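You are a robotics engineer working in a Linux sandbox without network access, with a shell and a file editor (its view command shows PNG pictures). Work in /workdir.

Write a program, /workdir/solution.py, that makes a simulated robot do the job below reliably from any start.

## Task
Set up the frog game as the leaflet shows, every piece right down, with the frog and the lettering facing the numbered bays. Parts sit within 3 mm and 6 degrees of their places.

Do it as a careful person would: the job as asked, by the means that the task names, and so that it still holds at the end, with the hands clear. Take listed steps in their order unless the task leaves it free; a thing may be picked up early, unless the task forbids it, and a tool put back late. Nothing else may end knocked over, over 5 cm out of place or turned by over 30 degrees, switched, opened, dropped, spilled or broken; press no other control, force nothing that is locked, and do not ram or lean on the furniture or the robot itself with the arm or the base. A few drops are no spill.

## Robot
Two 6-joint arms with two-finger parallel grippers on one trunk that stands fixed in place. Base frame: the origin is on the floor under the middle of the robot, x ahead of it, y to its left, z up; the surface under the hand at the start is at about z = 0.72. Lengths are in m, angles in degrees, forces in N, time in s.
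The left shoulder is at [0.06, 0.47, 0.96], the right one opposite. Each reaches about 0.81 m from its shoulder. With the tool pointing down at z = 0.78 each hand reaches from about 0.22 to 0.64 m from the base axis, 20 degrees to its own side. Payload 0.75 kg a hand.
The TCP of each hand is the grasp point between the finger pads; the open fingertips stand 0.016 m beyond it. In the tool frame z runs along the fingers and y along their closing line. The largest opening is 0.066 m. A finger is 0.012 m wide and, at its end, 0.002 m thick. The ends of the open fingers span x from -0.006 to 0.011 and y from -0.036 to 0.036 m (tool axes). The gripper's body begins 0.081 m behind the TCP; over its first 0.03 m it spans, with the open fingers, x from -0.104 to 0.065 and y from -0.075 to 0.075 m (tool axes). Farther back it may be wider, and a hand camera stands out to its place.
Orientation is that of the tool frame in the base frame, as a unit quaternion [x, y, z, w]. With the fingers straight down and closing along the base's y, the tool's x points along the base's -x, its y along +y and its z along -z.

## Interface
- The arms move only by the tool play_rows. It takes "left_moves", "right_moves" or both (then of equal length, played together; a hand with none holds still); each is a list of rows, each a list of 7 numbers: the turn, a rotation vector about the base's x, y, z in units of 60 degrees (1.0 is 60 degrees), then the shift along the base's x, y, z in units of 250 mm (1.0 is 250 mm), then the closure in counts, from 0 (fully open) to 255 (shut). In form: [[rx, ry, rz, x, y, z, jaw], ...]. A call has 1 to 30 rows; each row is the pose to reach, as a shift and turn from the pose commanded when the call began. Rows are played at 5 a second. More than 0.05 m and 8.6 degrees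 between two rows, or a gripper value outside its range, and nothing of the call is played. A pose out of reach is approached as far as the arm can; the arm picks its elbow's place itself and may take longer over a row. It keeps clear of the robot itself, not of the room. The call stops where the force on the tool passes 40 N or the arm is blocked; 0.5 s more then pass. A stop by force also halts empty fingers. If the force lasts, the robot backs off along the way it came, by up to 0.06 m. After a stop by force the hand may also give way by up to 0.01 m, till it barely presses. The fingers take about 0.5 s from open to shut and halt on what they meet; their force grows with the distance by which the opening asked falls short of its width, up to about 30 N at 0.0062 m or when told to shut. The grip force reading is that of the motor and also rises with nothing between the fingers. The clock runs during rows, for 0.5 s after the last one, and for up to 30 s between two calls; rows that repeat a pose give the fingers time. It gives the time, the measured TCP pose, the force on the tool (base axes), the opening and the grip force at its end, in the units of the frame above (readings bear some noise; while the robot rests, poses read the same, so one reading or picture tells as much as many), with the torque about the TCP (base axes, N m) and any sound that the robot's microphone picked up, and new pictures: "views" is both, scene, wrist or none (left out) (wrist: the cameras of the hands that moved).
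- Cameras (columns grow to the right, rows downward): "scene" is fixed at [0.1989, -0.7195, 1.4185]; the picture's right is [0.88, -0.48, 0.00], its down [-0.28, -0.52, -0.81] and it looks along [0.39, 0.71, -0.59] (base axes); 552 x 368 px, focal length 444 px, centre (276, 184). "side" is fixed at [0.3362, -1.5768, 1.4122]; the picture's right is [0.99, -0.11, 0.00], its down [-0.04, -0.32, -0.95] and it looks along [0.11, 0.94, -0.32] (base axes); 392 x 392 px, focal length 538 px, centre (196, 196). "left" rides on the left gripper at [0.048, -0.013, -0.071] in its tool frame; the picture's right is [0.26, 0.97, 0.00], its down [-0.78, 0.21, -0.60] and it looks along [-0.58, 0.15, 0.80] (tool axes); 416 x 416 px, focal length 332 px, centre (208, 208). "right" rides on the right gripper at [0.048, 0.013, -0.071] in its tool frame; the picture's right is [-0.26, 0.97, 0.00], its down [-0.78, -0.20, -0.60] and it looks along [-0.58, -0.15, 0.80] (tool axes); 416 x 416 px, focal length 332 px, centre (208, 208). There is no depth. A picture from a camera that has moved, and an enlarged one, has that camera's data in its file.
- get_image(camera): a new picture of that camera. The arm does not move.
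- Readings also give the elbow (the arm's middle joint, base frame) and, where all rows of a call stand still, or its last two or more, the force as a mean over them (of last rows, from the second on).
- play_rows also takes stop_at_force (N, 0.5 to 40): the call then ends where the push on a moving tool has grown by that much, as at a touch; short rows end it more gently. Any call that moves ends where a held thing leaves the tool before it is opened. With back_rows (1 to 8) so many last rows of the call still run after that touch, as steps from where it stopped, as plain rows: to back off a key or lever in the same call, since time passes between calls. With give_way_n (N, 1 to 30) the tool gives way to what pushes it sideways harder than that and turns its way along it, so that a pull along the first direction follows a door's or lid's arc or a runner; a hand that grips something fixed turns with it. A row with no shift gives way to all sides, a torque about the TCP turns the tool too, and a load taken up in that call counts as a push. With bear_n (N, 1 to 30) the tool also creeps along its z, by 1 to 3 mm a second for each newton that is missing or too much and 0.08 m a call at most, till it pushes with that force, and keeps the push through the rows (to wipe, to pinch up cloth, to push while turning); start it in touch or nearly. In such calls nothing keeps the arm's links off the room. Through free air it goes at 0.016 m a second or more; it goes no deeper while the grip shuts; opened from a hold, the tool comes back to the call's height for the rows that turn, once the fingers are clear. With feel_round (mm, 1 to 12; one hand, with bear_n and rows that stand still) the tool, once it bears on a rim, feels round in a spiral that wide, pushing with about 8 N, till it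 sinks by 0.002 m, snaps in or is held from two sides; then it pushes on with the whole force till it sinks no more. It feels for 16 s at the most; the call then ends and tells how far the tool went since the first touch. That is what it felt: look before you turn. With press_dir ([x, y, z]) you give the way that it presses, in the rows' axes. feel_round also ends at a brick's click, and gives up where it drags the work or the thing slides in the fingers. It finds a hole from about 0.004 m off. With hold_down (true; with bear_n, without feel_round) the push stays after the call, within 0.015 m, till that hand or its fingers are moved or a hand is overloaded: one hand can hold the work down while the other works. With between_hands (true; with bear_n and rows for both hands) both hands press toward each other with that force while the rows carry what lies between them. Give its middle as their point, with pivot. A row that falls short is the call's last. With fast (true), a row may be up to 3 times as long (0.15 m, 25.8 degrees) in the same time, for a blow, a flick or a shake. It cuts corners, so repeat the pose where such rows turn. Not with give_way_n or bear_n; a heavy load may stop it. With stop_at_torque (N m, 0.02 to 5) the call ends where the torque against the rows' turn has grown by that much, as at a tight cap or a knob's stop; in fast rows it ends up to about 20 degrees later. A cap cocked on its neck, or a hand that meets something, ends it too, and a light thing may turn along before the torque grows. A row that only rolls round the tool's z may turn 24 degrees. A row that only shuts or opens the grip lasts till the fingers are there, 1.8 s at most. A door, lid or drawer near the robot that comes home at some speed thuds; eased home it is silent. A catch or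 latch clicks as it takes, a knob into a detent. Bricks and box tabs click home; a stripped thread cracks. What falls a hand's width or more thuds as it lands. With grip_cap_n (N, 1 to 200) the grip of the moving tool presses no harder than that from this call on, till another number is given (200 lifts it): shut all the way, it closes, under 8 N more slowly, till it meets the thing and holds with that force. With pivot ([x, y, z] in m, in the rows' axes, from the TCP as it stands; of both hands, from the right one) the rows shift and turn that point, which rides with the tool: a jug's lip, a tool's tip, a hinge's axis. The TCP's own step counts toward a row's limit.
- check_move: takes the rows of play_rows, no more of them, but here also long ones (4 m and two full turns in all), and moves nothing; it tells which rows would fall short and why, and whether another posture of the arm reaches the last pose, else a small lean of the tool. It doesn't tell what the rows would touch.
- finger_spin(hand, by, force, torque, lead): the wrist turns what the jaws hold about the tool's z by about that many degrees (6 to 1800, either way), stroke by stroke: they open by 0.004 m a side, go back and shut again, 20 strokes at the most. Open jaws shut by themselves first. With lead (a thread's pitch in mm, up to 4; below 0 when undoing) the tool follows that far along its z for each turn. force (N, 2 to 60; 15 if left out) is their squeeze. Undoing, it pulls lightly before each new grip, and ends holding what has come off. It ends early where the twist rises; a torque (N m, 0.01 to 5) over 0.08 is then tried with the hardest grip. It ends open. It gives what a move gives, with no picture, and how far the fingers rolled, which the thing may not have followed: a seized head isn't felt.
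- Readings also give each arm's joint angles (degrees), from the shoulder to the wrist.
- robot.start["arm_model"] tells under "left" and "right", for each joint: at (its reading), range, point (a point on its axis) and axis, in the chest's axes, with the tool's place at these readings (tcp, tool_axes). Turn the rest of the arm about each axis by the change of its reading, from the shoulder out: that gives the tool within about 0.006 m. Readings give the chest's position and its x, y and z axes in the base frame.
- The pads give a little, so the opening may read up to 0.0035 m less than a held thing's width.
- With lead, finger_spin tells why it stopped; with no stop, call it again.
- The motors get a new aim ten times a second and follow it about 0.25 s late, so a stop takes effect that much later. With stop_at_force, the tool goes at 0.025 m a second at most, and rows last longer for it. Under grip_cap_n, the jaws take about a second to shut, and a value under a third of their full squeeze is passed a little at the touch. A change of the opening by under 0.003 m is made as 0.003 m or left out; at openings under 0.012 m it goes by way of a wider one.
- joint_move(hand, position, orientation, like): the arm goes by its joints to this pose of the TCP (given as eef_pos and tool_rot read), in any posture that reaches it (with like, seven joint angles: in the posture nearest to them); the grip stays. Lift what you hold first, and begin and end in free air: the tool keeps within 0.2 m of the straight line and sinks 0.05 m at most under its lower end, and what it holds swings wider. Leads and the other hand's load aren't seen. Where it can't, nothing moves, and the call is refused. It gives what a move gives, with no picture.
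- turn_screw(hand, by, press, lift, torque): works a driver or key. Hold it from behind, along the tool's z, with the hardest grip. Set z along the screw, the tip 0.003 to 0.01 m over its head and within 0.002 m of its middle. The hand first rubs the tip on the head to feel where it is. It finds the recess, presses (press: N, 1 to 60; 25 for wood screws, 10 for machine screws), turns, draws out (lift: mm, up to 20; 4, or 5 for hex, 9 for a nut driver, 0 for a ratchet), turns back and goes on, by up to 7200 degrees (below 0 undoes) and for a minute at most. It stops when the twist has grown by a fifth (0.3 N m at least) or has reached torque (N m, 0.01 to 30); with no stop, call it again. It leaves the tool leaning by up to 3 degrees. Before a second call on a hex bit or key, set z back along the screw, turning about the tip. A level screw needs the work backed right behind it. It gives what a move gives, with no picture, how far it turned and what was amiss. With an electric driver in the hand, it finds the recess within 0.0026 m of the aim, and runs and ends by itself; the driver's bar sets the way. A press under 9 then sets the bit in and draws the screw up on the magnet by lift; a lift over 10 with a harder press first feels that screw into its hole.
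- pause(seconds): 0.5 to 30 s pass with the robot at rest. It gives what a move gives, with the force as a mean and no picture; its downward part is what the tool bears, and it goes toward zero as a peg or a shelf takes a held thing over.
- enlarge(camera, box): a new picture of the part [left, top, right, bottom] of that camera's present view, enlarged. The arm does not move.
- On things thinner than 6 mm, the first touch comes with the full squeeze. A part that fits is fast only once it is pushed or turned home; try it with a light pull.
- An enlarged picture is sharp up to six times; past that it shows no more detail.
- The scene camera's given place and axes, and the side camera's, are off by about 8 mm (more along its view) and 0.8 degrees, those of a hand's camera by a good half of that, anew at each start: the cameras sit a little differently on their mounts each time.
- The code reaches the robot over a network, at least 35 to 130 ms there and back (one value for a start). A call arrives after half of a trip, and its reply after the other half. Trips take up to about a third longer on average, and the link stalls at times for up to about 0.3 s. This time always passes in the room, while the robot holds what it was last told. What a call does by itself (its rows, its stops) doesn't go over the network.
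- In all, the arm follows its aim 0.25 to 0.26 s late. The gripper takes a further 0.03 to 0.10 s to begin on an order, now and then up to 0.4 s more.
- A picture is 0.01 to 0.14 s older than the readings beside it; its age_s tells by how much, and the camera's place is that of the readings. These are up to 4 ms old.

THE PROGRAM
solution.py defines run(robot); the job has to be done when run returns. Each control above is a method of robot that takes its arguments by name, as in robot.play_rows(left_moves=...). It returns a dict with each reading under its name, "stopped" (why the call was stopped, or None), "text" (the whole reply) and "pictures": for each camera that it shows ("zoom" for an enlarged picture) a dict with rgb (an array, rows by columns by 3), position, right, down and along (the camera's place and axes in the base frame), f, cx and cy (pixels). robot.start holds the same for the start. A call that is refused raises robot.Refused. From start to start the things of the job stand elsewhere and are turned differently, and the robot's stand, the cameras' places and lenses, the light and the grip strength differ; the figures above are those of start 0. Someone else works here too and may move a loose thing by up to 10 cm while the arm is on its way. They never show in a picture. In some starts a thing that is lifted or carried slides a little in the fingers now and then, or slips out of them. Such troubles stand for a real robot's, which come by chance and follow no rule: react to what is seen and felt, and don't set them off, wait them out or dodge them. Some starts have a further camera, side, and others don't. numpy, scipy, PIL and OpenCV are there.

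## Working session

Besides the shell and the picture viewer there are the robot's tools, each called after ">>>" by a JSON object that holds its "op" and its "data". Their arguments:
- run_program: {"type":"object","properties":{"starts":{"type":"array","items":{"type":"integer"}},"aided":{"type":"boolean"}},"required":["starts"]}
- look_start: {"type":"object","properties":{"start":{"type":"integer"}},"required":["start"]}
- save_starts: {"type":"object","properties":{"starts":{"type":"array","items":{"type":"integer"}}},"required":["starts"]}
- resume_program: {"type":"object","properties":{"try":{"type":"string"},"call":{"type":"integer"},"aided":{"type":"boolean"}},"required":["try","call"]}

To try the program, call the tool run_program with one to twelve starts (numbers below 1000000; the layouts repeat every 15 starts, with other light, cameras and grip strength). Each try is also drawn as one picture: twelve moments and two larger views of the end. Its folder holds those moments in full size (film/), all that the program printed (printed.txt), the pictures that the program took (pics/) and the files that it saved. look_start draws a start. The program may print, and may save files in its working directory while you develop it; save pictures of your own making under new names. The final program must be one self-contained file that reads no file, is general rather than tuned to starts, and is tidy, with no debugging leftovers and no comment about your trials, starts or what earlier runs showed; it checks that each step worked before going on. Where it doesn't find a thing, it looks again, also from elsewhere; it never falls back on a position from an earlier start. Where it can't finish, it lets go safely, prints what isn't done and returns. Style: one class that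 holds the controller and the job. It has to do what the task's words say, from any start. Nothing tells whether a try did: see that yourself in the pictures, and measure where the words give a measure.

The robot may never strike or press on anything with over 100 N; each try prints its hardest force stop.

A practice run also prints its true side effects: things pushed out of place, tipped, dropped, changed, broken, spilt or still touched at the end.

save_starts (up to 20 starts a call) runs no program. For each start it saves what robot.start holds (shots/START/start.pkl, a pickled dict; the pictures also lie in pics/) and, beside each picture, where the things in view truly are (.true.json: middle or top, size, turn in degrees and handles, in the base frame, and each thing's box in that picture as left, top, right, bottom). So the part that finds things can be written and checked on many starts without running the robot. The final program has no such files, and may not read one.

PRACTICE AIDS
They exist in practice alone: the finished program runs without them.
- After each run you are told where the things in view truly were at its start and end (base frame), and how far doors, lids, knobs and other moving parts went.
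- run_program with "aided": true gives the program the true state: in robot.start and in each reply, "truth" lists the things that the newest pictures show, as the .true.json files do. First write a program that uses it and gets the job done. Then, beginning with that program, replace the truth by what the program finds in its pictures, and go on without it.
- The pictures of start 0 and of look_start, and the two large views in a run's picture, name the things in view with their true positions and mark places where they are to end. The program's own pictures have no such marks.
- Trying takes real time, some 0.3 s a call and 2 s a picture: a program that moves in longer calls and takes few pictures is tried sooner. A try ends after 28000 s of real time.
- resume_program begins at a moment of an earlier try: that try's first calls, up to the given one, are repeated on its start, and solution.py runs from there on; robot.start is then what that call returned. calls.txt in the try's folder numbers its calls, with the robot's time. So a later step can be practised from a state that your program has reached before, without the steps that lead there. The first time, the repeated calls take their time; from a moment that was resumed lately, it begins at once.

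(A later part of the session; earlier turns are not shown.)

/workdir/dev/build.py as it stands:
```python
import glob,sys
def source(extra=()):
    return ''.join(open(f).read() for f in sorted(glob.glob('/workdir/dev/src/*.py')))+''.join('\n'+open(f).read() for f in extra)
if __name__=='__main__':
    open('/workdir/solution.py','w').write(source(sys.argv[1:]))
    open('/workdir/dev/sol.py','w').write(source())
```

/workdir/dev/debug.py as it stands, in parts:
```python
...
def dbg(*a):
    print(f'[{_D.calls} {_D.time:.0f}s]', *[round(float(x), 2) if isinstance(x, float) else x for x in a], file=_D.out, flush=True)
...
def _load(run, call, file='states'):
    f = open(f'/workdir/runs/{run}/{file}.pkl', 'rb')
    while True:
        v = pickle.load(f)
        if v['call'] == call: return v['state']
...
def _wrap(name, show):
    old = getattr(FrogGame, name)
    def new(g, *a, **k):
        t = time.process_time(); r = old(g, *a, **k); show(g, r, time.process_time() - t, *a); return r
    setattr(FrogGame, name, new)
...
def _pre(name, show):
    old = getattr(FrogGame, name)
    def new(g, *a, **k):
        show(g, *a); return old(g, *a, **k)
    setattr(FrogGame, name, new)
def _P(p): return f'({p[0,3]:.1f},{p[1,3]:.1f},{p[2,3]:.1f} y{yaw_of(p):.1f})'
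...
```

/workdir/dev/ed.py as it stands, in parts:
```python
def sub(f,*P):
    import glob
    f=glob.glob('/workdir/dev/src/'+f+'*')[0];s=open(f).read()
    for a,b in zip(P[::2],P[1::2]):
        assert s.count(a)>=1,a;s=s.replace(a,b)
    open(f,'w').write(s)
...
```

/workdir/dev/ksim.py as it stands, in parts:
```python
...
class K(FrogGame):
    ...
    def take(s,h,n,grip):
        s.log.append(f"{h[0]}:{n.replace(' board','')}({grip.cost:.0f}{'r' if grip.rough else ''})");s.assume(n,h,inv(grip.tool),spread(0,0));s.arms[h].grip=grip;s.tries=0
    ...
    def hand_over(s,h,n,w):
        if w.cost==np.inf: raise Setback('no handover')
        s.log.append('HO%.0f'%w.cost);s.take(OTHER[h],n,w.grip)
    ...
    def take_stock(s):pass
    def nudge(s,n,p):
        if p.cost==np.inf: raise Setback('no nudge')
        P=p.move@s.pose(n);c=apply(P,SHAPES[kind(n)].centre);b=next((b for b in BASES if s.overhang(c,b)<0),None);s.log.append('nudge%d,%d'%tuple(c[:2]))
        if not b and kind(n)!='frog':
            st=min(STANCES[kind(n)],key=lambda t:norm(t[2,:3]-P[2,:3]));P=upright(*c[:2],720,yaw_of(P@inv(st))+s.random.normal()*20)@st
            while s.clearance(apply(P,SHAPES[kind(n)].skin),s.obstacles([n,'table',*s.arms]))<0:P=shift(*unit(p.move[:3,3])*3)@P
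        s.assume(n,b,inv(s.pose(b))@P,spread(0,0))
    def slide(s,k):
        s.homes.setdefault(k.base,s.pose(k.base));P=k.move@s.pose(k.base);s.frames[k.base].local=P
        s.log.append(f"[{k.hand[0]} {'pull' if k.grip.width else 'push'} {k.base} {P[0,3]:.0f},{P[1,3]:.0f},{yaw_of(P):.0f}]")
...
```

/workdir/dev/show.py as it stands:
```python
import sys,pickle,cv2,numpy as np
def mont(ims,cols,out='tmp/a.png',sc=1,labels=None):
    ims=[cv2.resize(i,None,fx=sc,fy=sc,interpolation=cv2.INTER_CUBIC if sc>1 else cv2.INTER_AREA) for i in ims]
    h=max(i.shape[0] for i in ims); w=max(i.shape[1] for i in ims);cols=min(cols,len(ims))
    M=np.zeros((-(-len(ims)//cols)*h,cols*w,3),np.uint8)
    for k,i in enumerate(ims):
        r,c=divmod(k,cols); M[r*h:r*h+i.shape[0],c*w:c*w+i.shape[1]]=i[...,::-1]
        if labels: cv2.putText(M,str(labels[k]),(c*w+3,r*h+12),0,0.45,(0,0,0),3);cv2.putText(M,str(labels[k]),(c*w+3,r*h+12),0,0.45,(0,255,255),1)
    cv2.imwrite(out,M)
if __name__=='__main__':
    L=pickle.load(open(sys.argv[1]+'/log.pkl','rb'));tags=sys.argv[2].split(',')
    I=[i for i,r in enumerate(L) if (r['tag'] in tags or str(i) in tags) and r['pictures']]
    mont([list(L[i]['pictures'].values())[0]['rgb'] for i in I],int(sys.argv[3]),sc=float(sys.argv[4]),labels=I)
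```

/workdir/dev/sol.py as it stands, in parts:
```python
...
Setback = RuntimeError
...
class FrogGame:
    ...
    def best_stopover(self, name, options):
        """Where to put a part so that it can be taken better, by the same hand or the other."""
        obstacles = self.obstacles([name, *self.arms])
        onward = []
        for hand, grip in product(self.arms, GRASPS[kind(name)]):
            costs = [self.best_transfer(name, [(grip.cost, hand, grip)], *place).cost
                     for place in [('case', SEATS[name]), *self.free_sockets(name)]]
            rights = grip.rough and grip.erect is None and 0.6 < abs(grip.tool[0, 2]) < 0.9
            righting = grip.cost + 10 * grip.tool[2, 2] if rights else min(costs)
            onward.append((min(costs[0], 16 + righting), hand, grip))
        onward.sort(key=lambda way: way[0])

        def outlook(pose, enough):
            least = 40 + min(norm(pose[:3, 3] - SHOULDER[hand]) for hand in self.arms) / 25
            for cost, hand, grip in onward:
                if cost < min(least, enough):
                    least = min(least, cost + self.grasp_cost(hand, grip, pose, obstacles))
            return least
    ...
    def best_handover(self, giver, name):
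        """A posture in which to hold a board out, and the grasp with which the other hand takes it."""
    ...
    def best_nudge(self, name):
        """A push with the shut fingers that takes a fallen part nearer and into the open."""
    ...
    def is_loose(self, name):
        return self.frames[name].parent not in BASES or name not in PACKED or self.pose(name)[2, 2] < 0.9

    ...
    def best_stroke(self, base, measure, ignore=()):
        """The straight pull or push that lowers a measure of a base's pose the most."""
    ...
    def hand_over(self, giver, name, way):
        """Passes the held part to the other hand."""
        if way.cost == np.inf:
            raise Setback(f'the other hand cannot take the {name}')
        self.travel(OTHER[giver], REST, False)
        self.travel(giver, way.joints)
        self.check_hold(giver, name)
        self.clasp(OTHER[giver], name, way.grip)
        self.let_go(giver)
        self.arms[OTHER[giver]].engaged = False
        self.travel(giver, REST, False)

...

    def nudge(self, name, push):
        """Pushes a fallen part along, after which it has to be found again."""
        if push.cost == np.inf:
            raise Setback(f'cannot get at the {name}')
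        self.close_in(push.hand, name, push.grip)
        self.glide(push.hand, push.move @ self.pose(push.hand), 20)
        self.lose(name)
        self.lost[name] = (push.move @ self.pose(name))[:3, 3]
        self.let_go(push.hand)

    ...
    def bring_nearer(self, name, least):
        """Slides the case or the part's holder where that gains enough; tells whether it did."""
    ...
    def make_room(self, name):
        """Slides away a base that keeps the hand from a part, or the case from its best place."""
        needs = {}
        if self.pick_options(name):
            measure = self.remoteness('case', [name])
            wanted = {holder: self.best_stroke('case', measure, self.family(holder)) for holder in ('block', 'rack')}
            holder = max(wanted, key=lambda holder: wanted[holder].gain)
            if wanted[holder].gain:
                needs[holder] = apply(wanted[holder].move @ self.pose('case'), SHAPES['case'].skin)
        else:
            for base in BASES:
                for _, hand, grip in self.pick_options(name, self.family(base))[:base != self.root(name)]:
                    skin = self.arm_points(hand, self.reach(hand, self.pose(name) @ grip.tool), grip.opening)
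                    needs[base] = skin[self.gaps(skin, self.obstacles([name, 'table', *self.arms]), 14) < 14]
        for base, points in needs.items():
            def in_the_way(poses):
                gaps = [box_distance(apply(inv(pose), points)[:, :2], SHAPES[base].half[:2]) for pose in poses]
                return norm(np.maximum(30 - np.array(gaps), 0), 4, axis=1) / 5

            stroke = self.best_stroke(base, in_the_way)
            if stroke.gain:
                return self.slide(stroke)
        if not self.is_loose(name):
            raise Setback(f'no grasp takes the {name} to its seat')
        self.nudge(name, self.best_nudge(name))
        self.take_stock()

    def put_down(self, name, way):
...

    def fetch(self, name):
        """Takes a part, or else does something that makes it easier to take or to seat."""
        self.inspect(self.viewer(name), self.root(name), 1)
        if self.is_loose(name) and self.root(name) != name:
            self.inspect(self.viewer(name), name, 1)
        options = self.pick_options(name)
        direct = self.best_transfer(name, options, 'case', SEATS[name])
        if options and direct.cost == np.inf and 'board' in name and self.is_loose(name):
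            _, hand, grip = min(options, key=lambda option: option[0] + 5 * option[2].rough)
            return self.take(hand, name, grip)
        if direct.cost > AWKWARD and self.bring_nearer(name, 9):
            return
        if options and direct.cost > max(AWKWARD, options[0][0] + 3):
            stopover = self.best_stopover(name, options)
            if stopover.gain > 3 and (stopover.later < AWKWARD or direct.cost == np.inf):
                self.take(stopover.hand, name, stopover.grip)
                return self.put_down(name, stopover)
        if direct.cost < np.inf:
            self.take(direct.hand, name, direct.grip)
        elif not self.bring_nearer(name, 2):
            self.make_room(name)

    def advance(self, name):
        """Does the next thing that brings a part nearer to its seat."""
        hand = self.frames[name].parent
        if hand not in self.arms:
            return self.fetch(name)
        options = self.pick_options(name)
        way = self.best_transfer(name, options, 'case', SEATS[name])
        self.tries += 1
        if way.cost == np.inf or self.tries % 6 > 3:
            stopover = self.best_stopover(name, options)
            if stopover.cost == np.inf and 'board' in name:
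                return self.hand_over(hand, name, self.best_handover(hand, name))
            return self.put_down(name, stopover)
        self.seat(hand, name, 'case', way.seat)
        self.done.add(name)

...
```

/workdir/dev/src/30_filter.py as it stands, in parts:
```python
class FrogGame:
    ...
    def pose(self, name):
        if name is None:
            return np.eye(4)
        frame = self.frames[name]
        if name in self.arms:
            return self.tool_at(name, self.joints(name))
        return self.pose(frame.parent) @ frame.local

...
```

```bash
cd /workdir && cat dev/src/20_models.py
```

```text
# ------------------------------------------------------------------------- the game
# A part's origin is the middle of the face it rests on when seated; a base's origin is
# the middle of its top. The case's bays, the frog and the lettering face their own -y.

TABLE = 720.0
PEG = 15.0
CHAMFER = 1.2
GRAZING = {'green': 0.17, 'black': 0.09}
BOTH = (-1, 1)


def peg(x, width, thickness, paint):
    return box((x - width / 2, x + width / 2), (-thickness / 2, thickness / 2), (-PEG, 0), paint)


def frog_shape():
    solids = [egg((0, 4, 29), (20.9, 32.8, 19.6), -38, 'frog'),
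              egg((0, -19, 58.7), (21.9, 23, 8.1), -42.6, 'frog'),
              egg((0, -24, 39.7), (22, 22, 6.1), -4, 'frog'),
              egg((0, -18.7, 48.7), (18, 15, 10.7), -22, 'red'),
              convex(np.vstack([circle(32) * [28, 34.1, 0] + [0, 0, z] for z in (0, 4.6)]), 'frog'),
              peg(0, 32, 24, 'vague')]
    for side in BOTH:
        solids += [egg((19.5 * side, 12.8, 15.9), (8.3, 19.1, 12.6), -20, 'frog'),
                   egg((12 * side, -11.8, 63.8), (6.3, 6.3, 6.3), 0, 'frog'),
                   egg((14.8 * side, -13.9, 66.9), (3.6, 3.6, 3.6), 0, 'vague'),
                   egg((16 * side, -19, 15), (4.5, 4.5, 15), -15, 'vague')]
    return shape(solids, step=6)


def post_shape():
    horn = np.array([(3.6, 30.5), (11, 30.5), (11, 45), (7, 45), (3.6, 40)])
    return shape([box((-11, 11), (-4, 4), (0, 30.5), 'black'), peg(0, 14, 8, 'black')]
                 + [plate(horn * [side, 1], 8, 'black') for side in BOTH], step=4)


def wheel_shape():
    along_x = turn('y', 90)
    return shape([box((-23, 23), (-20, 20), (-1.1, 1.1), 'red', turn('x', 45 * side))
                  for side in BOTH]
                 + [rod([(5, -26), (6.3, -24), (6.3, 24), (5, 26)], 'red', along_x),
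                    rod([(3, -41), (3, 41)], 'vague', along_x)], step=4)


def hoop_shape():
    solids = [rod([(3, -4.6), (3, 4.6)], 'brass', shift(z=31) @ turn('y', -angle) @ shift(21.6))
              for angle in np.arange(11.25, 180, 22.5)]
    for side in BOTH:
        solids += [rod([(3, -PEG), (3, 31)], 'brass', shift(22 * side)),
                   rod([(6, 0), (6, 2.5), (3.5, 4)], 'brass', shift(22 * side))]
    return shape(solids, step=4)


def side_shape():
    corners = [(-83.75, 0), (83.75, 0), (83.75, 85), (38.75, 85), (-83.75, 40)]
    return shape([plate(corners, 9, 'red')] + [peg(45 * side, 24, 9, 'vague') for side in BOTH])


def back_shape():
    heights = (120, 119.4, 118, 115.3, 111, 104.5, 90.5)
    top = [(129.4 * side * i / 6, z) for i, z in enumerate(heights) for side in BOTH]
    return shape([plate([(-129.4, 0), (129.4, 0)] + top, 9, 'green'),
                  box((-110, 110), (-4.7, -4), (57.7, 62.3), 'yellow')]
                 + [peg(70 * side, 28, 9, 'vague') for side in BOTH])


def case_shape():
    pairs = [(70, 103, 14.4, 4.9), (125, 58.7, 4.9, 12.4), (125, -31.3, 4.9, 12.4),
             (72, 45, 17), (80, -25, 17), (102, -62, 3.4), (58, -62, 3.4), (31, -70, 4.4, 7.4)]
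    holes = [(0, -70, 18), (0, 40, 16.4, 12.4)]
    holes += [(hole[0] * side, *hole[1:]) for hole in pairs for side in BOTH]
    return shape([box((-140, 140), (-120, 120), (-18, 0), 'wood'),
                  box((-140, 140), (-120, 120), (-62, -18), 'green')], holes, 15)


SHAPES = {'case': case_shape(), 'frog': frog_shape(), 'post': post_shape(),
          'wheel': wheel_shape(), 'hoop': hoop_shape(), 'back': back_shape(),
          'side': side_shape(),
          'block': shape([box((-95, 95), (-70, 70), (-23, 0), 'wood')], step=15),
          'rack': shape([box((-100, 100), (-75, 75), (-23, 0), 'wood')], step=15)}


def resting(name, rotation):
    """The pose of a thing that is turned so, centred over the origin and touching z = 0."""
    form = SHAPES[name]
    lowest = min(apply(rotation, solid.hull.points)[:, 2].min() for solid in form.solids)
    return shift(*-apply(rotation, form.centre)[:2], -lowest) @ rotation


def stances(name):
    """The poses in which a thing can rest on the plane z = 0, the steadiest first."""
    flat = [(0, -1, 0), (0, 1, 0)]
    flanks = [(x * side, y, z) for x, y, z in ((0.99, -0.06, 0.09), (0.94, 0.17, 0.28), (0.41, 0.68, 0.61))
              for side in BOTH]
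    frog = [(0, 0, -1), (0, 0.62, 0.79), *flanks, (0, 0.56, -0.83), (0, -0.56, -0.83)]
    downs = {'frog': frog, 'post': [*flat, (1, 0, 0)], 'back': flat, 'side': flat,
             'hoop': [(0, side, 0.06) for side in BOTH]}.get(name, [(0, 0, -1)])
    turns = [Rotation.align_vectors([[0, 0, -1]], [down])[0].as_rotvec() for down in downs]
    return [resting(name, exp(np.r_[rotation, 0, 0, 0])) for rotation in turns]


def leanings(name):
    """Poses near which a fallen part may be, if it leans on something."""
    if name == 'frog':
        return STANCES[name]
    tilts = [np.eye(4)] + [turn(axis, 30 * side) for axis, side in product('xy', BOTH)]
    turns = [tilt @ stance for stance, tilt in product([*STANCES[name], np.eye(4)], tilts)]
    if name in SYMMETRIC:
        turns = {(*np.abs(rotation[2, :2]).round(1), rotation[2, 2] > -0.2): rotation for rotation in turns}.values()
    return [resting(name, rotation) for rotation in turns]


SYMMETRIC = ('post', 'hoop', 'wheel')
STANCES = {name: stances(name) for name in SHAPES}
LEANINGS = {name: leanings(name) for name in SHAPES}

# Weights in newtons.
WEIGHT = {'frog': 4.5, 'back': 1.5, 'side': 0.6, 'case': 13.0, 'rack': 3.0, 'block': 3.0}
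TABLE_FRICTION = 0.6

# The parts' places in the case, in the leaflet's order.
SEATS = {'frog': shift(0, 40),
         'post 1': upright(-31, -70, 0, 90), 'post 2': upright(31, -70, 0, 90),
         'wheel': shift(0, -70, 33.5),
         'hoop 1': shift(-80, -62), 'hoop 2': shift(80, -62),
         'back board': shift(0, 103),
         'side board 1': upright(-125, 13.7, 0, 90), 'side board 2': upright(125, 13.7, 0, 90)}

# The sockets in which the parts come.
PACKED = {'post 1': ('block', upright(-70, 35, 0, 90)), 'post 2': ('block', upright(-20, 35, 0, 90)),
          'hoop 1': ('block', shift(-45, -45)), 'hoop 2': ('block', shift(45, -45)),
          'back board': ('rack', shift(0, 55)),
          'side board 1': ('rack', shift(0, -55)), 'side board 2': ('rack', shift())}


SOCKETS = [(name, 'case', seat) for name, seat in SEATS.items()] + [(name, *PACKED[name]) for name in PACKED]

# The play of a part in its socket.
SEATED = {'frog': spread((0.2, 0.2, 1), 0.3), 'post': spread((1.2, 0.4, 1.5), 0.3),
          'wheel': spread((20, 0.3, 0.6), 0.5), 'hoop': spread((0.8, 0.2, 0.5), 0.3),
          'back': spread((0.8, 0.1, 0.2), 0.3), 'side': spread((0.8, 0.1, 0.3), 0.3)}

# Parts of the table to look at in turn.
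SURVEY = [(450, -20), (520, -280), (520, 330), (680, -250), (330, -150), (450, 40), (660, 50),
          (500, -450), (330, 300), (700, 330)]


BASES = ('case', 'block', 'rack')


def kind(name):
    return name.split()[0]


# ------------------------------------------------------------------------ the robot

SHOULDER = {'left': np.array([60.0, 470, 960]), 'right': np.array([60.0, -470, 960])}
MIRROR = {'left': np.array([-1, 1, 1, -1, 1, -1]), 'right': np.ones(6)}
OTHER = {'left': 'right', 'right': 'left'}
UPPER_ARM, FOREARM, HAND, ELBOW_SET = 305.9, 300.0, 200.0, 11.24
LOWEST = np.array([-25, -75, 38, -160, 15, -166])
HIGHEST = np.array([125, 67, 160, 160, 117, 166])
LEEWAY = 8.0
REST = np.array([5.0, -45, 125, 0, 90, 0])
# A step of the joints that raises the tool.
HOIST = np.array([0.0, -9, 0, 0, 7, 0])
# The share of a row that one degree of each joint takes at the most.
PACE = np.array([0.33, 0.33, 0.22, 0.14, 0.14, 0.14])
# Degrees that a joint gives to one newton, for each millimetre that a degree of it moves the tool.
SOFTNESS = np.array([0.03, 0.014, 0.018, 0.05, 0.08, 0.05])
OPEN = 66.0
TIP = 16.0
BERTH = {'left': 25, 'right': 25, 'stand': 12}
SPARE = 16.0
STANDOFF = 60.0
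LIFT = 45.0
PUSH_GAP = 16.0
AWKWARD = 7.5
LADEN_BEND = 60.0

FINGER = shape([convex([(x * half, y, z) for half, ys, z in
                        ((6, (0, 2.5), TIP), (28, (5, 27), -54), (28, (5, 27), -81))
                        for x in BOTH for y in ys], 'black')], step=6)
# The fingertips may come right down on what a part lies on.
FINGER.skin[:, 2] = np.minimum(FINGER.skin[:, 2], TIP - 6)
PALM = shape([box((-25, 25), (-75, 75), (-112, -81), 'black'),
              box((-60, 35), (-36, 36), (-215, -112), 'black'),
              box((-104, -55), (-25, 25), (-155, -102), 'black'),
              box((42, 66), (-26, 26), (-112, -69), 'black')], step=14)
LIMB = shape([box((-32, 32), (-38, 38), (0, FOREARM), 'black')], step=35)
STAND = shape([box((-240, 160), (-640, 640), (TABLE, 842), 'black')], step=200)
ROOM = [('table', shift(500, 0, TABLE - 53), (900, 900, 50)),
        ('leaflet', shift(900, 20, 860), (170, 150, 140)),
        ('wall', shift(500, 760, 1000), (900, 100, 900)),
        ('wall', shift(500, -800, 1000), (900, 100, 900))]


def links(hand, joints):
    """The frames of the six joints, and last that of the tool, seen from the shoulder."""
    a = joints * MIRROR[hand]
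    elbow = turn('y', ELBOW_SET) @ shift(z=UPPER_ARM) @ turn('y', a[2] - ELBOW_SET)
    frames = [turn('z', a[0])]
    for step in (turn('y', a[1]), elbow, shift(z=FOREARM) @ turn('z', a[3]),
                 turn('y', a[4]), turn('z', a[5]), shift(z=HAND)):
        frames.append(frames[-1] @ step)
    return frames


def joint_twists(hand, joints, base):
    """The twist that one degree of each joint makes, with the shoulder at this pose."""
    twists = [adjoint(base @ frame)[:, axis] for frame, axis in zip(links(hand, joints), (2, 1, 1, 2, 1, 2))]
    return np.transpose(twists) * np.radians(MIRROR[hand])


def give(hand, joints, force):
    """How far the joints' commands have to lead for the tool to exert this force."""
    tool = links(hand, joints)[-1][:3, 3]
    return force @ joint_twists(hand, joints, shift(*-tool))[3:] * SOFTNESS


def read_joints(hand, reply):
    """The joint readings, refined by the tool's position, which is rounded more finely."""
    joints = np.delete(reply[hand + '_joint angles'], 2)
    tool = links(hand, joints)[-1][:3, 3]
    rest = np.array(reply[hand + '_eef_pos']) * 1000 - SHOULDER[hand] - tool
    return joints + np.linalg.pinv(joint_twists(hand, joints, shift(*-tool))[3:]) @ rest


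def strides(hand, path):
    """The share of a full row that each step of a joint path takes."""
    tools = [links(hand, joints)[-1] for joints in path]
    twists = np.array([log(inv(a) @ b) for a, b in zip(tools, tools[1:])])
    return np.max([np.degrees(norm(twists[:, :3], axis=1)) / 8.6, norm(twists[:, 3:], axis=1) / 50,
                   np.abs(np.diff(path, axis=0)).max(1) / 9], axis=0)


def solve(hand, tool, leeway):
    """The joints for a tool pose seen from the shoulder, or None beyond easy reach."""
    wrist = tool[:3, 3] - HAND * tool[:3, 2]
    far = norm(wrist)
    if not 100 < far < UPPER_ARM + FOREARM:
        return None
    swing = np.degrees(np.arctan2(wrist[1], wrist[0]))
    inner = np.arccos((UPPER_ARM ** 2 + far ** 2 - FOREARM ** 2) / (2 * UPPER_ARM * far))
    lean = np.degrees(np.arccos(wrist[2] / far) - inner)
    bend = np.degrees(np.arccos((far ** 2 - UPPER_ARM ** 2 - FOREARM ** 2)
                                / (2 * UPPER_ARM * FOREARM)))
    rest = (turn('z', swing) @ turn('y', lean + bend)).T @ tool
    twists = np.degrees([np.arctan2(rest[1, 2], rest[0, 2]), np.arccos(np.clip(rest[2, 2], -1, 1)),
                         np.arctan2(rest[2, 1], -rest[2, 0])])
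    joints = np.array([swing, lean - ELBOW_SET, bend + ELBOW_SET, *twists]) * MIRROR[hand]
    return joints if np.maximum(LOWEST - joints, joints - HIGHEST).max() < leeway else None


def grasp(pad, yaw, lean, width, cost=0.0, depth=7.0, frame=np.eye(4), rough=False, erect=None):
    """Tool poses in a thing's frame, with the fingertips this deep beyond the pad point.

    A rough grasp only serves to shift a thing about; erect ties it to a thing that is or is not upright."""
    tool = frame @ upright(*pad, yaw) @ turn('y', 180 - lean) @ shift(z=depth - TIP)
    return [Record(tool=tool @ turn('z', roll), width=width, cost=cost + (lean / 25) ** 2, rough=rough,
                   erect=erect, opening=min(OPEN, width + SPARE) if width else 0) for roll in (0, 180)]


def flat_depth(lean):
    """The depth that puts the fingertips just over what a flat part lies on."""
    return (3.2 - 6 * abs(np.sin(np.radians(lean)))) / np.cos(np.radians(lean))


def grasp_table():
    table = {kind(name): [] for name in SEATS}
    upper_jaw, head = shift(0, -19, 58.7) @ turn('x', 47.4), shift(0, -26, 53.4) @ turn('x', 38)
    for lean in range(-70, 71, 10):
        table['frog'] += grasp((0, min(0.13 * lean, 0), 28.5 + max(-0.1 * lean, 0.03 * lean)), 90, lean, 41, depth=0)
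        table['post'] += grasp((0, 0, 26), 0, lean, 8) + grasp((0, 0, 33), 90, lean, 22, 1.5)
        table['hoop'] += grasp((0, 0, 25), 90, lean, 50, 1, 10)
        for side in BOTH if abs(lean) <= 60 else ():
            # The pads lie along the bow, so that it cannot roll between them.
            bow = np.radians(np.clip(20 + side * lean, 5, 90))
            table['hoop'] += grasp((21 * side * np.cos(bow), 0, 31 + 21 * np.sin(bow)), 0, lean, 6,
                                   2 * (side * lean < -25), 13)
        for depth in (1, 8):
            table['frog'] += grasp((0, 0, 13), 0, lean, 16.3, 13 - depth / 2 - (lean / 25) ** 2, depth, upper_jaw, True, True)
        for depth in (12, 19):
            table['frog'] += grasp((0, 0, 0), 0, lean, 39, 9 - depth / 3 - (lean / 25) ** 2, depth, head, True)
        for yaw, width in ((0, 24), (90, 32)):
            table['frog'] += grasp((0, 0, 9), yaw, lean, width, 2, 4, turn('x', 180), True)
        for yaw, width in ((0, 8), (90, 22)):
            table['post'] += grasp((0, 0, -6), yaw, lean, width, 3, 7, turn('x', 180), True)
        for side in BOTH if abs(lean) <= 50 else ():
            depth, flat = flat_depth(lean), turn('x', 90 * side)
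            table['post'] += grasp((0, 30 * side, 0), 90, lean, 22, 3, depth, flat)
            for y, width in ((10, 22), (-8, 14)):
                table['post'] += grasp((0, y * side, 0), 90, lean, width, 4, depth, flat, True, False)
            table['hoop'] += grasp((0, 23 * side, -0.7), 90, lean, 50, 3, depth, flat)
            for bow in range(0, 181, 45):
                pad = apply(shift(0, 31 * side, -0.7) @ turn('z', bow * side), [21.6, 0, 0])
                table['hoop'] += grasp(pad, 90 + bow * side, lean, 6, 9, depth, flat, True, False)
            table['side'] += grasp((-73, 22 * side, 0), 10 * side, lean, 45, 7, depth, flat, True)
            for end in BOTH if side * lean >= 0 else ():
                y = -side * (9 if lean else 11)
                table['back'] += grasp((70 * end, y, 0), 90, lean, 28, 3 if lean else 5, depth, flat, True)
                table['side'] += grasp((45 * end, y, 0), 90, lean, 24, 3 if lean else 5, depth, flat, True)
        for roll in range(0, 360, 90):
            table['wheel'] += grasp((0, 0, 13), 0, lean, 30, 0, 11, turn('x', roll))
            if abs(lean) < 40:
                table['wheel'] += grasp((0, 0, 16), 0, lean, 2.3, 4, 6, turn('x', roll + 45))
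        for x, z in ((0, 108), (-50 * np.sign(lean), 104)):
            table['back'] += grasp((x, 0, z), 0, lean, 9, abs(x) / 15, 14)
        for x, z in ((5, 60), (50, 70) if lean < 0 else (-40, 44)):
            table['side'] += grasp((x, 0, z), 0, lean, 9, abs(x) / 20, 14)
    return {name: [grip for grip in grips if box_distance(
        apply(grip.tool, PALM.skin) - SHAPES[name].centre, SHAPES[name].half).min() > 3]
        for name, grips in table.items()}


def handle_table():
    """For each thing, places at which it slides a base along: pinched, or pushed when shut."""
    leans = range(-30, 31, 15)
    webs = [(0, -102, 0, 35)] + [web for side in BOTH for web in (
        (117 * side, -25, 90, 46), (113 * side, 45, 90, 54), (76 * side, 10, 6.5 * side, 39))]
    sites = {'case': [((x, y, -3), yaw, leans, width, 0, 10) for x, y, yaw, width in webs],
             'side': [((x, 0, 25), 0, range(-45, 46, 15), 9, 0, 7) for x in (-55, 0, 55)],
             'post': [((0, 0, 16), yaw, range(-60, 61, 15), width, 1, 7) for yaw, width in ((0, 8), (90, 22))],
             'hoop': [((0, 0, 14), 90, range(-60, 61, 15), 50, 2, 7)],
             'rack': [], 'block': []}
    for name, yaw, along in product(('case', 'rack', 'block'), (0, 90, 180, 270), (-0.8, -0.4, 0, 0.4, 0.8)):
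        half = SHAPES[name].half
        pad = apply(turn('z', yaw), [-1, along, 0]) * half - [0, 0, 0.8 * half[2]]
        sites[name].append((pad, yaw, (25, 35, 45, 55), 0, 2, -PUSH_GAP))
    return {name: [Record(pad=np.array(pad), grips=[grip for lean in leans for grip in grasp(pad, yaw, lean, *rest)],
                          inward=None if rest[0] else turn('z', yaw)[:3, 0])
                   for pad, yaw, leans, *rest in places] for name, places in sites.items()}


GRASPS = grasp_table()
HANDLES = handle_table()
# Turns of a part that make no difference in its seat.
TWINS = {name: [turn('z', yaw) @ turn('x', roll)
                for yaw in ((0, 180) if name in SYMMETRIC else (0,))
                for roll in (range(0, 360, 15) if name == 'wheel' else (0,))] for name in GRASPS}
```

```bash
cd /workdir && cat dev/tools.py; cat dev/debug.py; ls runs | tail -30 | tr '\n' ' '
```

```text
import sys;sys.path.insert(0,'dev')
import build;open('dev/sol.py','w').write(build.source())
from sol import *
import sol,pickle,time
from show import mont
np.set_printoptions(suppress=True,linewidth=170,precision=2)
U=np.r_[[57.3]*3,1,1,1]
def game(s=0):
    return FrogGame(Record(Refused=OSError,start=pickle.load(open(f'shots/{s}/start.pkl','rb'))))
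def draw(g,view,cam,pose,members,sc=2,im=None,scene=None):
    if im is None: im=cv2.resize(view.rgb.clip(0,255).astype('u1'),None,fx=sc,fy=sc,interpolation=cv2.INTER_CUBIC)
    o=g.outline(view,cam,pose,members,g.scene([n for n,_ in members]) if scene is None else scene)
    if len(o.points):
        px,n,_=g.edge_rows(view,o,inv(cam)@pose);d=find_edges(view,px,n,o.paints,3)
        for p,e in zip(px,d): cv2.circle(im,tuple((((p+.5)*sc-.5)*8).astype(int)),9,(0,255,255) if abs(e)<1.5 else (255,0,255),-1,cv2.LINE_AA,3)
    return im
LAY=pickle.load(open('tmp/layouts.pkl','rb'))
def layout(g,k):
    L=LAY[k];get=lambda n:[t for t in L if n in t['name']]
    P=lambda t,z:upright(t['centre'][0]*1000,t['centre'][1]*1000,720+z,t['yaw'])
    Z=spread(.01,.01)
    g.assume('case',None,P(get('case')[0],62),Z);g.assume('frog',None,P(get('iron')[0],15+8*(k==13))@shift(y=6),Z);g.assume('wheel',None,P(get('wheel')[0],15),Z)
    g.assume('rack',None,P(get('back')[0],23)@shift(y=-55),Z)
    if get('block'):B=P(get('block')[0],23)
    else:
        H=[P(t,23) for t in get('hoop')];B=min(H,key=lambda h:(inv(H[0])@h)[0,3])@shift(45,45)
    g.assume('block',None,B,Z)
    for n,(p,l) in PACKED.items():g.assume(n,p,l,Z)
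def views(run):
    f=open(f'runs/{run}/views.pkl','rb')
    while True:
        try: yield pickle.load(f)
        except EOFError: return
def restore(v):
    g=FrogGame.__new__(FrogGame);g.__dict__.update(pickle.loads(pickle.dumps(v['state'])));return g
def state(run,call):
    f=open(f'runs/{run}/states.pkl','rb')
    while True:
        v=pickle.load(f)
        if v['call']==call:return restore(v)
def nearest(g,pts,without):
    R={n:g.clearance(pts,g.obstacles([m for m in [*g.things,*g.arms,*[r[0] for r in ROOM]] if m!=n]),60) for n in [*g.things,*g.arms,*[r[0] for r in ROOM]] if n not in without}
    return {n:round(float(v),1) for n,v in sorted(R.items(),key=lambda x:x[1])[:3]}
# ---- development trailer
import pickle, time, copy, traceback
np.set_printoptions(suppress=True, linewidth=200, precision=2)
_U = np.r_[[57.3] * 3, 1, 1, 1]
_D = Record(n=0, at={}, calls=0, out=open('dbg.txt', 'w'), truth={}, t0=time.time(), time=0, g=None, pics=open('views.pkl', 'wb'))
def dbg(*a):
    print(f'[{_D.calls} {_D.time:.0f}s]', *[round(float(x), 2) if isinstance(x, float) else x for x in a], file=_D.out, flush=True)
def _state(g):
    st = {a: b for a, b in g.__dict__.items() if a != 'robot'}
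    st['arms'] = {h: Record(**{**a.__dict__, 'lens': Record(f=a.lens.f, centre=a.lens.centre, size=a.lens.size)}) for h, a in g.arms.items()}
    return st
def _load(run, call, file='states'):
    f = open(f'/workdir/runs/{run}/{file}.pkl', 'rb')
    while True:
        v = pickle.load(f)
        if v['call'] == call: return v['state']
def _mark(g):
    with open('states.pkl', 'ab') as f: pickle.dump(dict(call=_D.calls, state=_state(g)), f)
def _moved(g):
    for t in _D.truth:
        n = [k for k in ('case', 'block', 'rack', 'frog', 'wheel') if _TN[k] in t['name']]
        if n:
            c = np.array(t['centre']) * 1000; o = _D.at.get(n[0], c); _D.at[n[0]] = c
            if norm(c - o) > 4 and g.frames[n[0]].parent is None: dbg('TRUEMOVE', n[0], o, c, t['yaw'], t['tilt'])
class Spy:
    def __init__(s, robot): s.r = robot; s.start = robot.start; s.Refused = robot.Refused
    def __getattr__(s, k):
        def f(**kw):
            try: r = getattr(s.r, k)(**kw)
            except s.Refused as e:
                dbg('REFUSED', k, e); raise
            _D.calls += 1; _D.time = r.get('time', _D.time)
            odd = {x: r[x] for x in r if x not in s.start and x != 'truth' and not any(w in x for w in ('mean', 'allow', 'taken', 'times;', 'stops so'))}
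            if r.get('stopped') or odd: dbg('REPLY', k, r.get('stopped'), odd, r.get('left_ft_force'), r.get('right_ft_force'))
            if r['pictures']:
                _D.n += 1; g = _D.g; _D.truth = r.get('truth', []); _moved(g)
                st = _state(g)
                pickle.dump(dict(n=_D.n, call=_D.calls, cam=kw.get('camera'), pic=list(r['pictures'].values())[0], truth=_D.truth, state=st), _D.pics); _D.pics.flush()
            return r
        return f
_TN = {'case': 'game case', 'block': 'block', 'rack': 'rack', 'frog': 'iron', 'post': 'post', 'wheel': 'wheel', 'hoop': 'hoop', 'back': 'back', 'side': 'side'}
def _err(g, name):
    T = [t for t in _D.truth if _TN[kind(name)] in t['name']]
    if not T: return ''
    c = apply(g.pose(name), SHAPES[kind(name)].centre); t = min(T, key=lambda t: norm(np.array(t['centre']) * 1000 - c))
    return f"err {(c - np.array(t['centre']) * 1000).round(1)} yaw {(yaw_of(g.pose(name)) - t['yaw'] + 45) % 90 - 45:.1f} tilt {t['tilt']}"
def _wrap(name, show):
    old = getattr(FrogGame, name)
    def new(g, *a, **k):
        t = time.process_time(); r = old(g, *a, **k); show(g, r, time.process_time() - t, *a); return r
    setattr(FrogGame, name, new)
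_fits = []
_wrap('align', lambda g, r, t, *a: _fits.append(r))
def _obs(tag):
    def f(g, r, t, view, hand, name, *a):
        dbg(tag, f'#{_D.n}', hand, name, r, ' '.join(f'{x.score:.2f}/{x.count}' for x in _fits), (max(_fits, key=lambda x: x.score).twist * _U).round(1) if _fits else '', _err(g, name) if name in g.known else '', f'{t:.1f}s'); _fits.clear()
    return f
_wrap('observe', _obs('obs')); _wrap('discover', _obs('DISCOVER'))
_wrap('face', lambda g, r, t, hand, *a: dbg('face', hand, r, g.joints(hand).round(), f'{t:.1f}s') if not r or t > 3 else 0)
_wrap('glide', lambda g, r, t, hand, tool, *a: dbg('glide', hand, (g.tool_at(hand, g.joints(hand)) - tool)[:3, 3], g.arms[hand].force))
def run(robot):
    if 'RESUME' in globals():
        g = _D.g = FrogGame.__new__(FrogGame); g.__dict__.update({**dict(order=list(SEATS),done=set(),failures=Counter(),moves=Counter(),tries=0),**_load(*RESUME)}); g.robot = Spy(robot); _D.calls = RESUME[1]
    else: g = _D.g = FrogGame(Spy(robot))
    try: (experiment(g) if 'experiment' in globals() else g.run())
    except Exception: dbg(traceback.format_exc()); print(traceback.format_exc()[-600:])
    for h, a in g.arms.items(): dbg(h, 'offsets', a.offsets, np.sqrt(np.diag(g.cov)[a.slot]), 'cam sd', np.sqrt(np.diag(g.cov)[g.frames[h + ' camera'].slot]) * _U, 'learnt', a.learnt.ravel())
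    print('calls', _D.calls, 'pics', _D.n, 'cpu', round(time.process_time()))
def _pre(name, show):
    old = getattr(FrogGame, name)
    def new(g, *a, **k):
        show(g, *a); return old(g, *a, **k)
    setattr(FrogGame, name, new)
def _P(p): return f'({p[0,3]:.1f},{p[1,3]:.1f},{p[2,3]:.1f} y{yaw_of(p):.1f})'
_pre('take', lambda g, h, n, grip: dbg('TAKE', h, n, 'w', grip.width, 'cost', grip.cost, 'z', (g.pose(n) @ grip.tool)[:3, 2], _P(g.pose(n))))
_pre('seat', lambda g, h, n, b, s: dbg('SEAT', h, n, b, _P(g.pose(b) @ s)))
_pre('stand', lambda g, h, n, p: dbg('STAND', h, n, _P(p)))
_pre('slide', lambda g, k: dbg('SLIDE', k.hand, k.base, k.member, 'w', k.grip.width, 'at', k.grip.tool[:3, 3], _P(g.pose(k.base)), '->', _P(k.move @ g.pose(k.base))))
_wrap('slide', lambda g, r, t, k: dbg('SLID', _P(g.pose(k.base))))
_wrap('set_gap', lambda g, r, t, h, gap, *a: dbg('gap', h, gap, g.arms[h].gap))
_wrap('settle', lambda g, r, t, h, tool: dbg('settle', h, (g.pose(h) - tool)[:3, 3], log(tool @ inv(g.pose(h)))[:3] * 57.3, g.joints(h).round()))
_wrap('work_in', lambda g, r, t, h, n, goal, e: dbg('WORKED', n, r, log(inv(goal) @ g.pose(n)) * _U, g.arms[h].force))
_pre('advance', lambda g, n: (_mark(g), dbg('ADVANCE', n)))
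_print = print
def print(*a, **k):
    if a and a[0] == 'Setback:':
        dbg('SETBACK', a[1], [round(x.gap, 1) for x in _D.g.arms.values()], '>'.join(f.name for f in traceback.extract_tb(a[1].__traceback__) if f.name not in ('new', 'persist')))
    _print(*a, **k)
_wrap('draw_in', lambda g, r, t, h: dbg('DRAWN', g.joints(h).round(), g.arms[h].force))
_pre('nudge', lambda g, n, p: dbg('NUDGE', n, _P(g.pose(n)), p.cost, p.move[:3, 3] if p.cost < np.inf else ''))
_pre('hand_over', lambda g, h, n, w: dbg('HANDOVER', h, n, w.cost))
034_start190 034_start191 034_start198 034_start206 035_start208 035_start209 035_start210 035_start211 035_start212 035_start213 035_start214 035_start216 035_start217 035_start218 035_start219 035_start220 036_start228 036_start230 036_start237 036_start239 037_start216 037_start228 037_start233 037_start239 038_start240 038_start241 038_start242 038_start244 038_start247 038_start252 
```

```bash
cd /workdir && grep -nE "ADVANCE|SETBACK|SLID" runs/035_start208/dbg.txt | cut -c1-170 | tail -22
```

```text
298:[274 658s] ADVANCE back board
325:[299 720s] ADVANCE side board 2
328:[302 726s] SLIDE right case case w 0 at [  56.   -133.52    4.2 ] (414.1,-100.1,782.0 y16.3) -> (363.5,-27.4,782.0 y19.6)
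342:[318 770s] SLID (393.7,-25.7,782.0 y26.9)
343:[318 770s] ADVANCE side board 2
358:[330 797s] ADVANCE side board 2
384:[352 850s] ADVANCE side board 1
387:[355 858s] SETBACK no grasp takes the side board 1 to its seat [65.7, 66.0] set_up>advance>fetch>make_room
390:[359 866s] ADVANCE side board 1
392:[361 869s] SETBACK no grasp takes the side board 1 to its seat [65.7, 66.0] set_up>advance>fetch>make_room
395:[365 876s] ADVANCE side board 1
409:[376 899s] ADVANCE side board 1
434:[396 946s] ADVANCE side board 1
437:[399 951s] SETBACK no grasp takes the side board 1 to its seat [65.7, 66.0] set_up>advance>fetch>make_room
440:[403 958s] ADVANCE side board 1
442:[405 962s] SETBACK no grasp takes the side board 1 to its seat [65.7, 66.0] set_up>advance>fetch>make_room
445:[409 969s] ADVANCE side board 1
459:[420 993s] ADVANCE side board 1
485:[444 1056s] SLIDE right case case w 39 at [-74.46   9.82   2.8 ] (393.3,-26.1,782.1 y27.0) -> (481.9,-66.9,782.1 y38.8)
498:[459 1093s] SLID (478.8,-59.3,782.1 y43.5)
501:[462 1098s] SLIDE left case case w 0 at [112.   133.52   4.2 ] (478.8,-59.3,782.0 y43.5) -> (491.8,-73.9,782.0 y38.9)
514:[476 1130s] SLID (508.5,-70.0,782.0 y33.7)
```

```bash
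cd /workdir && cat dev/ed.py dev/build.py && cat > tmp/e.py <<'EOF'
import sys;sys.path.insert(0,'dev')
from ed import *
sub('80','''            stroke = self.best_stroke(base, in_the_way)
            if stroke.gain:
                return self.slide(stroke)
        if not self.is_loose(name):
            raise Setback(f'no grasp takes the {name} to its seat')
        self.nudge(name, self.best_nudge(name))
        self.take_stock()
''','''            stroke = self.best_stroke(base, in_the_way)
            if stroke.gain:
                self.slide(stroke)
                return True
        return False
''')
sub('80','''"""Slides away a base that keeps the hand from a part, or the case from its best place."""''','''"""Slides away a base that keeps the hand from a part, or the case from its best place, if any."""''')
sub('80','''        if options and direct.cost == np.inf and 'board' in name and self.is_loose(name):
            _, hand, grip = min(options, key=lambda option: option[0] + 5 * option[2].rough)
            return self.take(hand, name, grip)
''','''        if options and direct.cost == np.inf and 'board' in name and self.is_loose(name):
            return self.take_anyhow(name, options)
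''')
sub('80','''        if direct.cost < np.inf:
            self.take(direct.hand, name, direct.grip)
        elif not self.bring_nearer(name, 2):
            self.make_room(name)
''','''        if direct.cost < np.inf:
            return self.take(direct.hand, name, direct.grip)
        if self.bring_nearer(name, 2) or self.make_room(name):
            return
        if options and not self.is_loose(name):
            return self.take_anyhow(name, options)
        self.nudge(name)
        self.take_stock()
''')
sub('80','''    def fetch(self, name):''','''    def take_anyhow(self, name, options):
        _, hand, grip = min(options, key=lambda option: option[0] + 5 * option[2].rough)
        self.take(hand, name, grip)

    def fetch(self, name):''')
sub('80','''            if stopover.cost == np.inf and 'board' in name:
                return self.hand_over(hand, name, self.best_handover(hand, name))
''','''            if 'board' in name and stopover.later >= DETOUR:
                handover = self.best_handover(hand, name)
                if handover.cost < stopover.cost:
                    return self.hand_over(hand, name, handover)
''')
sub('70','''        if way.cost == np.inf:
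            raise Setback(f'the other hand cannot take the {name}')
''','')
sub('70','''    def nudge(self, name, push):
        """Pushes a fallen part along, after which it has to be found again."""
        if push.cost == np.inf:
''','''    def nudge(self, name):
        """Pushes a fallen part along, after which it has to be found again."""
        push = self.best_nudge(name)
        if push.cost == np.inf or not self.is_loose(name):
''')
sub('50','min(costs[0], 16 + righting)','min(costs[0], DETOUR + righting)')
sub('20','AWKWARD = 7.5\n','AWKWARD = 7.5\nDETOUR = 16.0\n')
EOF
python3 tmp/e.py
python3 - <<'EOF'
import re
s=open('/workdir/dev/debug.py').read()
s=s.replace("_pre('nudge', lambda g, n, p: dbg('NUDGE', n, _P(g.pose(n)), p.cost, p.move[:3, 3] if p.cost < np.inf else ''))","_wrap('best_nudge', lambda g, p, t, n: dbg('NUDGE', n, _P(g.pose(n)), p.cost, p.move[:3, 3] if p.cost < np.inf else ''))")
s=s.replace("moves=Counter(),tries=0),**_load(*RESUME)})","moves=Counter(),tries=0,lost={},facing=0),**_load(*RESUME)}); g.tries = 0")
open('/workdir/dev/debug.py','w').write(s)
s=open('/workdir/dev/ksim.py').read()
s=s.replace("def nudge(s,n,p):\n        if p.cost==np.inf:","def nudge(s,n):\n        p=s.best_nudge(n)\n        if p.cost==np.inf or not s.is_loose(n):")
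open('/workdir/dev/ksim.py','w').write(s)
EOF
cat dev/src/30_filter.py | sed -n 1,60p; cat dev/kdrop.py
```

```text
def sub(f,*P):
    import glob
    f=glob.glob('/workdir/dev/src/'+f+'*')[0];s=open(f).read()
    for a,b in zip(P[::2],P[1::2]):
        assert s.count(a)>=1,a;s=s.replace(a,b)
    open(f,'w').write(s)
def method(name,text):
    """replace a whole method or function"""
    import glob,re
    for f in glob.glob('/workdir/dev/src/*.py'):
        s=open(f).read();m=re.search(r'^( *)def %s\('%name,s,re.M)
        if m and len(m.group(1))<=4:
            e=re.search(r'^ {0,%d}\S'%len(m.group(1)),s[s.index('\n',m.start())+1:],re.M)
            e=len(s) if not e else s.index('\n',m.start())+1+e.start()
            open(f,'w').write(s[:m.start()]+(text.strip('\n')+('\n\n' if m.group(1) else '\n\n\n') if text else '')+s[e:]);return
    raise KeyError(name)
import glob,sys
def source(extra=()):
    return ''.join(open(f).read() for f in sorted(glob.glob('/workdir/dev/src/*.py')))+''.join('\n'+open(f).read() for f in extra)
if __name__=='__main__':
    open('/workdir/solution.py','w').write(source(sys.argv[1:]))
    open('/workdir/dev/sol.py','w').write(source())
class FrogGame:
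    """The controller and the job."""

    def __init__(self, robot):
        self.robot = robot
        self.random = np.random.default_rng(0)
        self.cov = np.zeros((0, 0))
        self.frames = {}
        self.arms = {}
        for hand in OTHER:
            self.add_arm(hand, robot.start)
        self.things = [*BASES, *SEATS]
        self.order = list(SEATS)
        self.known = set()
        self.done = set()
        self.homes = {}
        self.lost = {}
        self.facing = 1
        self.failures = Counter()
        self.moves = Counter()
        self.tries = 0
        for name in self.things:
            self.add_frame(name, None, np.eye(4), spread(0, 0))

    # ------------------------------------------------------------------- the filter

    def add_state(self, cov):
        slot = slice(len(self.cov), len(self.cov) + 6)
        self.cov = np.pad(self.cov, (0, 6))
        self.cov[slot, slot] = cov
        return slot

    def add_frame(self, name, parent, local, cov):
        self.frames[name] = Record(parent=parent, local=local, slot=self.add_state(cov))

    def add_arm(self, hand, start):
        read = read_joints(hand, start)
        slot = self.add_state(np.diag([1.2, 0.8, 0.8, 2.5, 2.5, 2.5]) ** 2)
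        self.arms[hand] = Record(read=read, offsets=np.zeros(6), slot=slot, command=read,
                                 heading=np.ones(6), learnt=np.zeros((2, 6)), in_step=False,
                                 gap=OPEN, jaw=0, grip=None, engaged=False, force=np.zeros(3))
        picture = start['pictures'][hand]
        camera = shift(*np.array(picture['position']) * 1000 - SHOULDER[hand])
        axes = np.c_[picture['right'], picture['down'], picture['along']]
        camera[:3, :3] = Rotation.from_matrix(axes).as_matrix()
        self.arms[hand].lens = view_of(picture)
        self.add_frame(hand + ' base', None, shift(*SHOULDER[hand]), spread(0.45, 3))
        self.add_frame(hand, hand + ' base', np.eye(4), spread(0.12, 0.5))
        self.add_frame(hand + ' camera', hand, inv(links(hand, read)[-1]) @ camera, spread(0.4, 3.5))

    def pose(self, name):
        if name is None:
            return np.eye(4)
        frame = self.frames[name]
        if name in self.arms:
            return self.tool_at(name, self.joints(name))
        return self.pose(frame.parent) @ frame.local

    def joints(self, hand):
        return self.arms[hand].read + self.arms[hand].offsets
# kinematic test of dropped parts: args part count seed
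from tools import *
a=sys.argv[1:];sys.argv=sys.argv[:1]
from ksim import K
rng=np.random.default_rng(int(a[2]));n=a[0]
for i in range(int(a[1])):
    g=game();g.__class__=K;g.log=[];layout(g,5);t=time.time()
    for p in SEATS:
        if p==n:break
        g.assume(p,'case',SEATS[p],spread(0,0));g.done.add(p)
    if 'board' in n:g.assume('case',None,upright(370,0,782,rng.uniform(0,360)),spread(0,0))
    while True:
        k=rng.integers(len(STANCES[kind(n)]));P=upright(*rng.uniform((280,-500),(700,-100))*[1,-1 if 'board' in n else 1],720,rng.uniform(0,360))@STANCES[kind(n)][k]
        if g.clearance(apply(P,SHAPES[kind(n)].skin),g.obstacles([n,'table',*g.arms]))>5:break
    g.assume(n,None,P,spread(0,0))
    try:
        for _ in range(9):
            if n not in g.done:g.advance(n)
    except Setback as e:g.log.append('FAIL '+str(e))
    print(k,P[:2,3].round(),n in g.done,' '.join(g.log),round(time.time()-t),flush=True)
```

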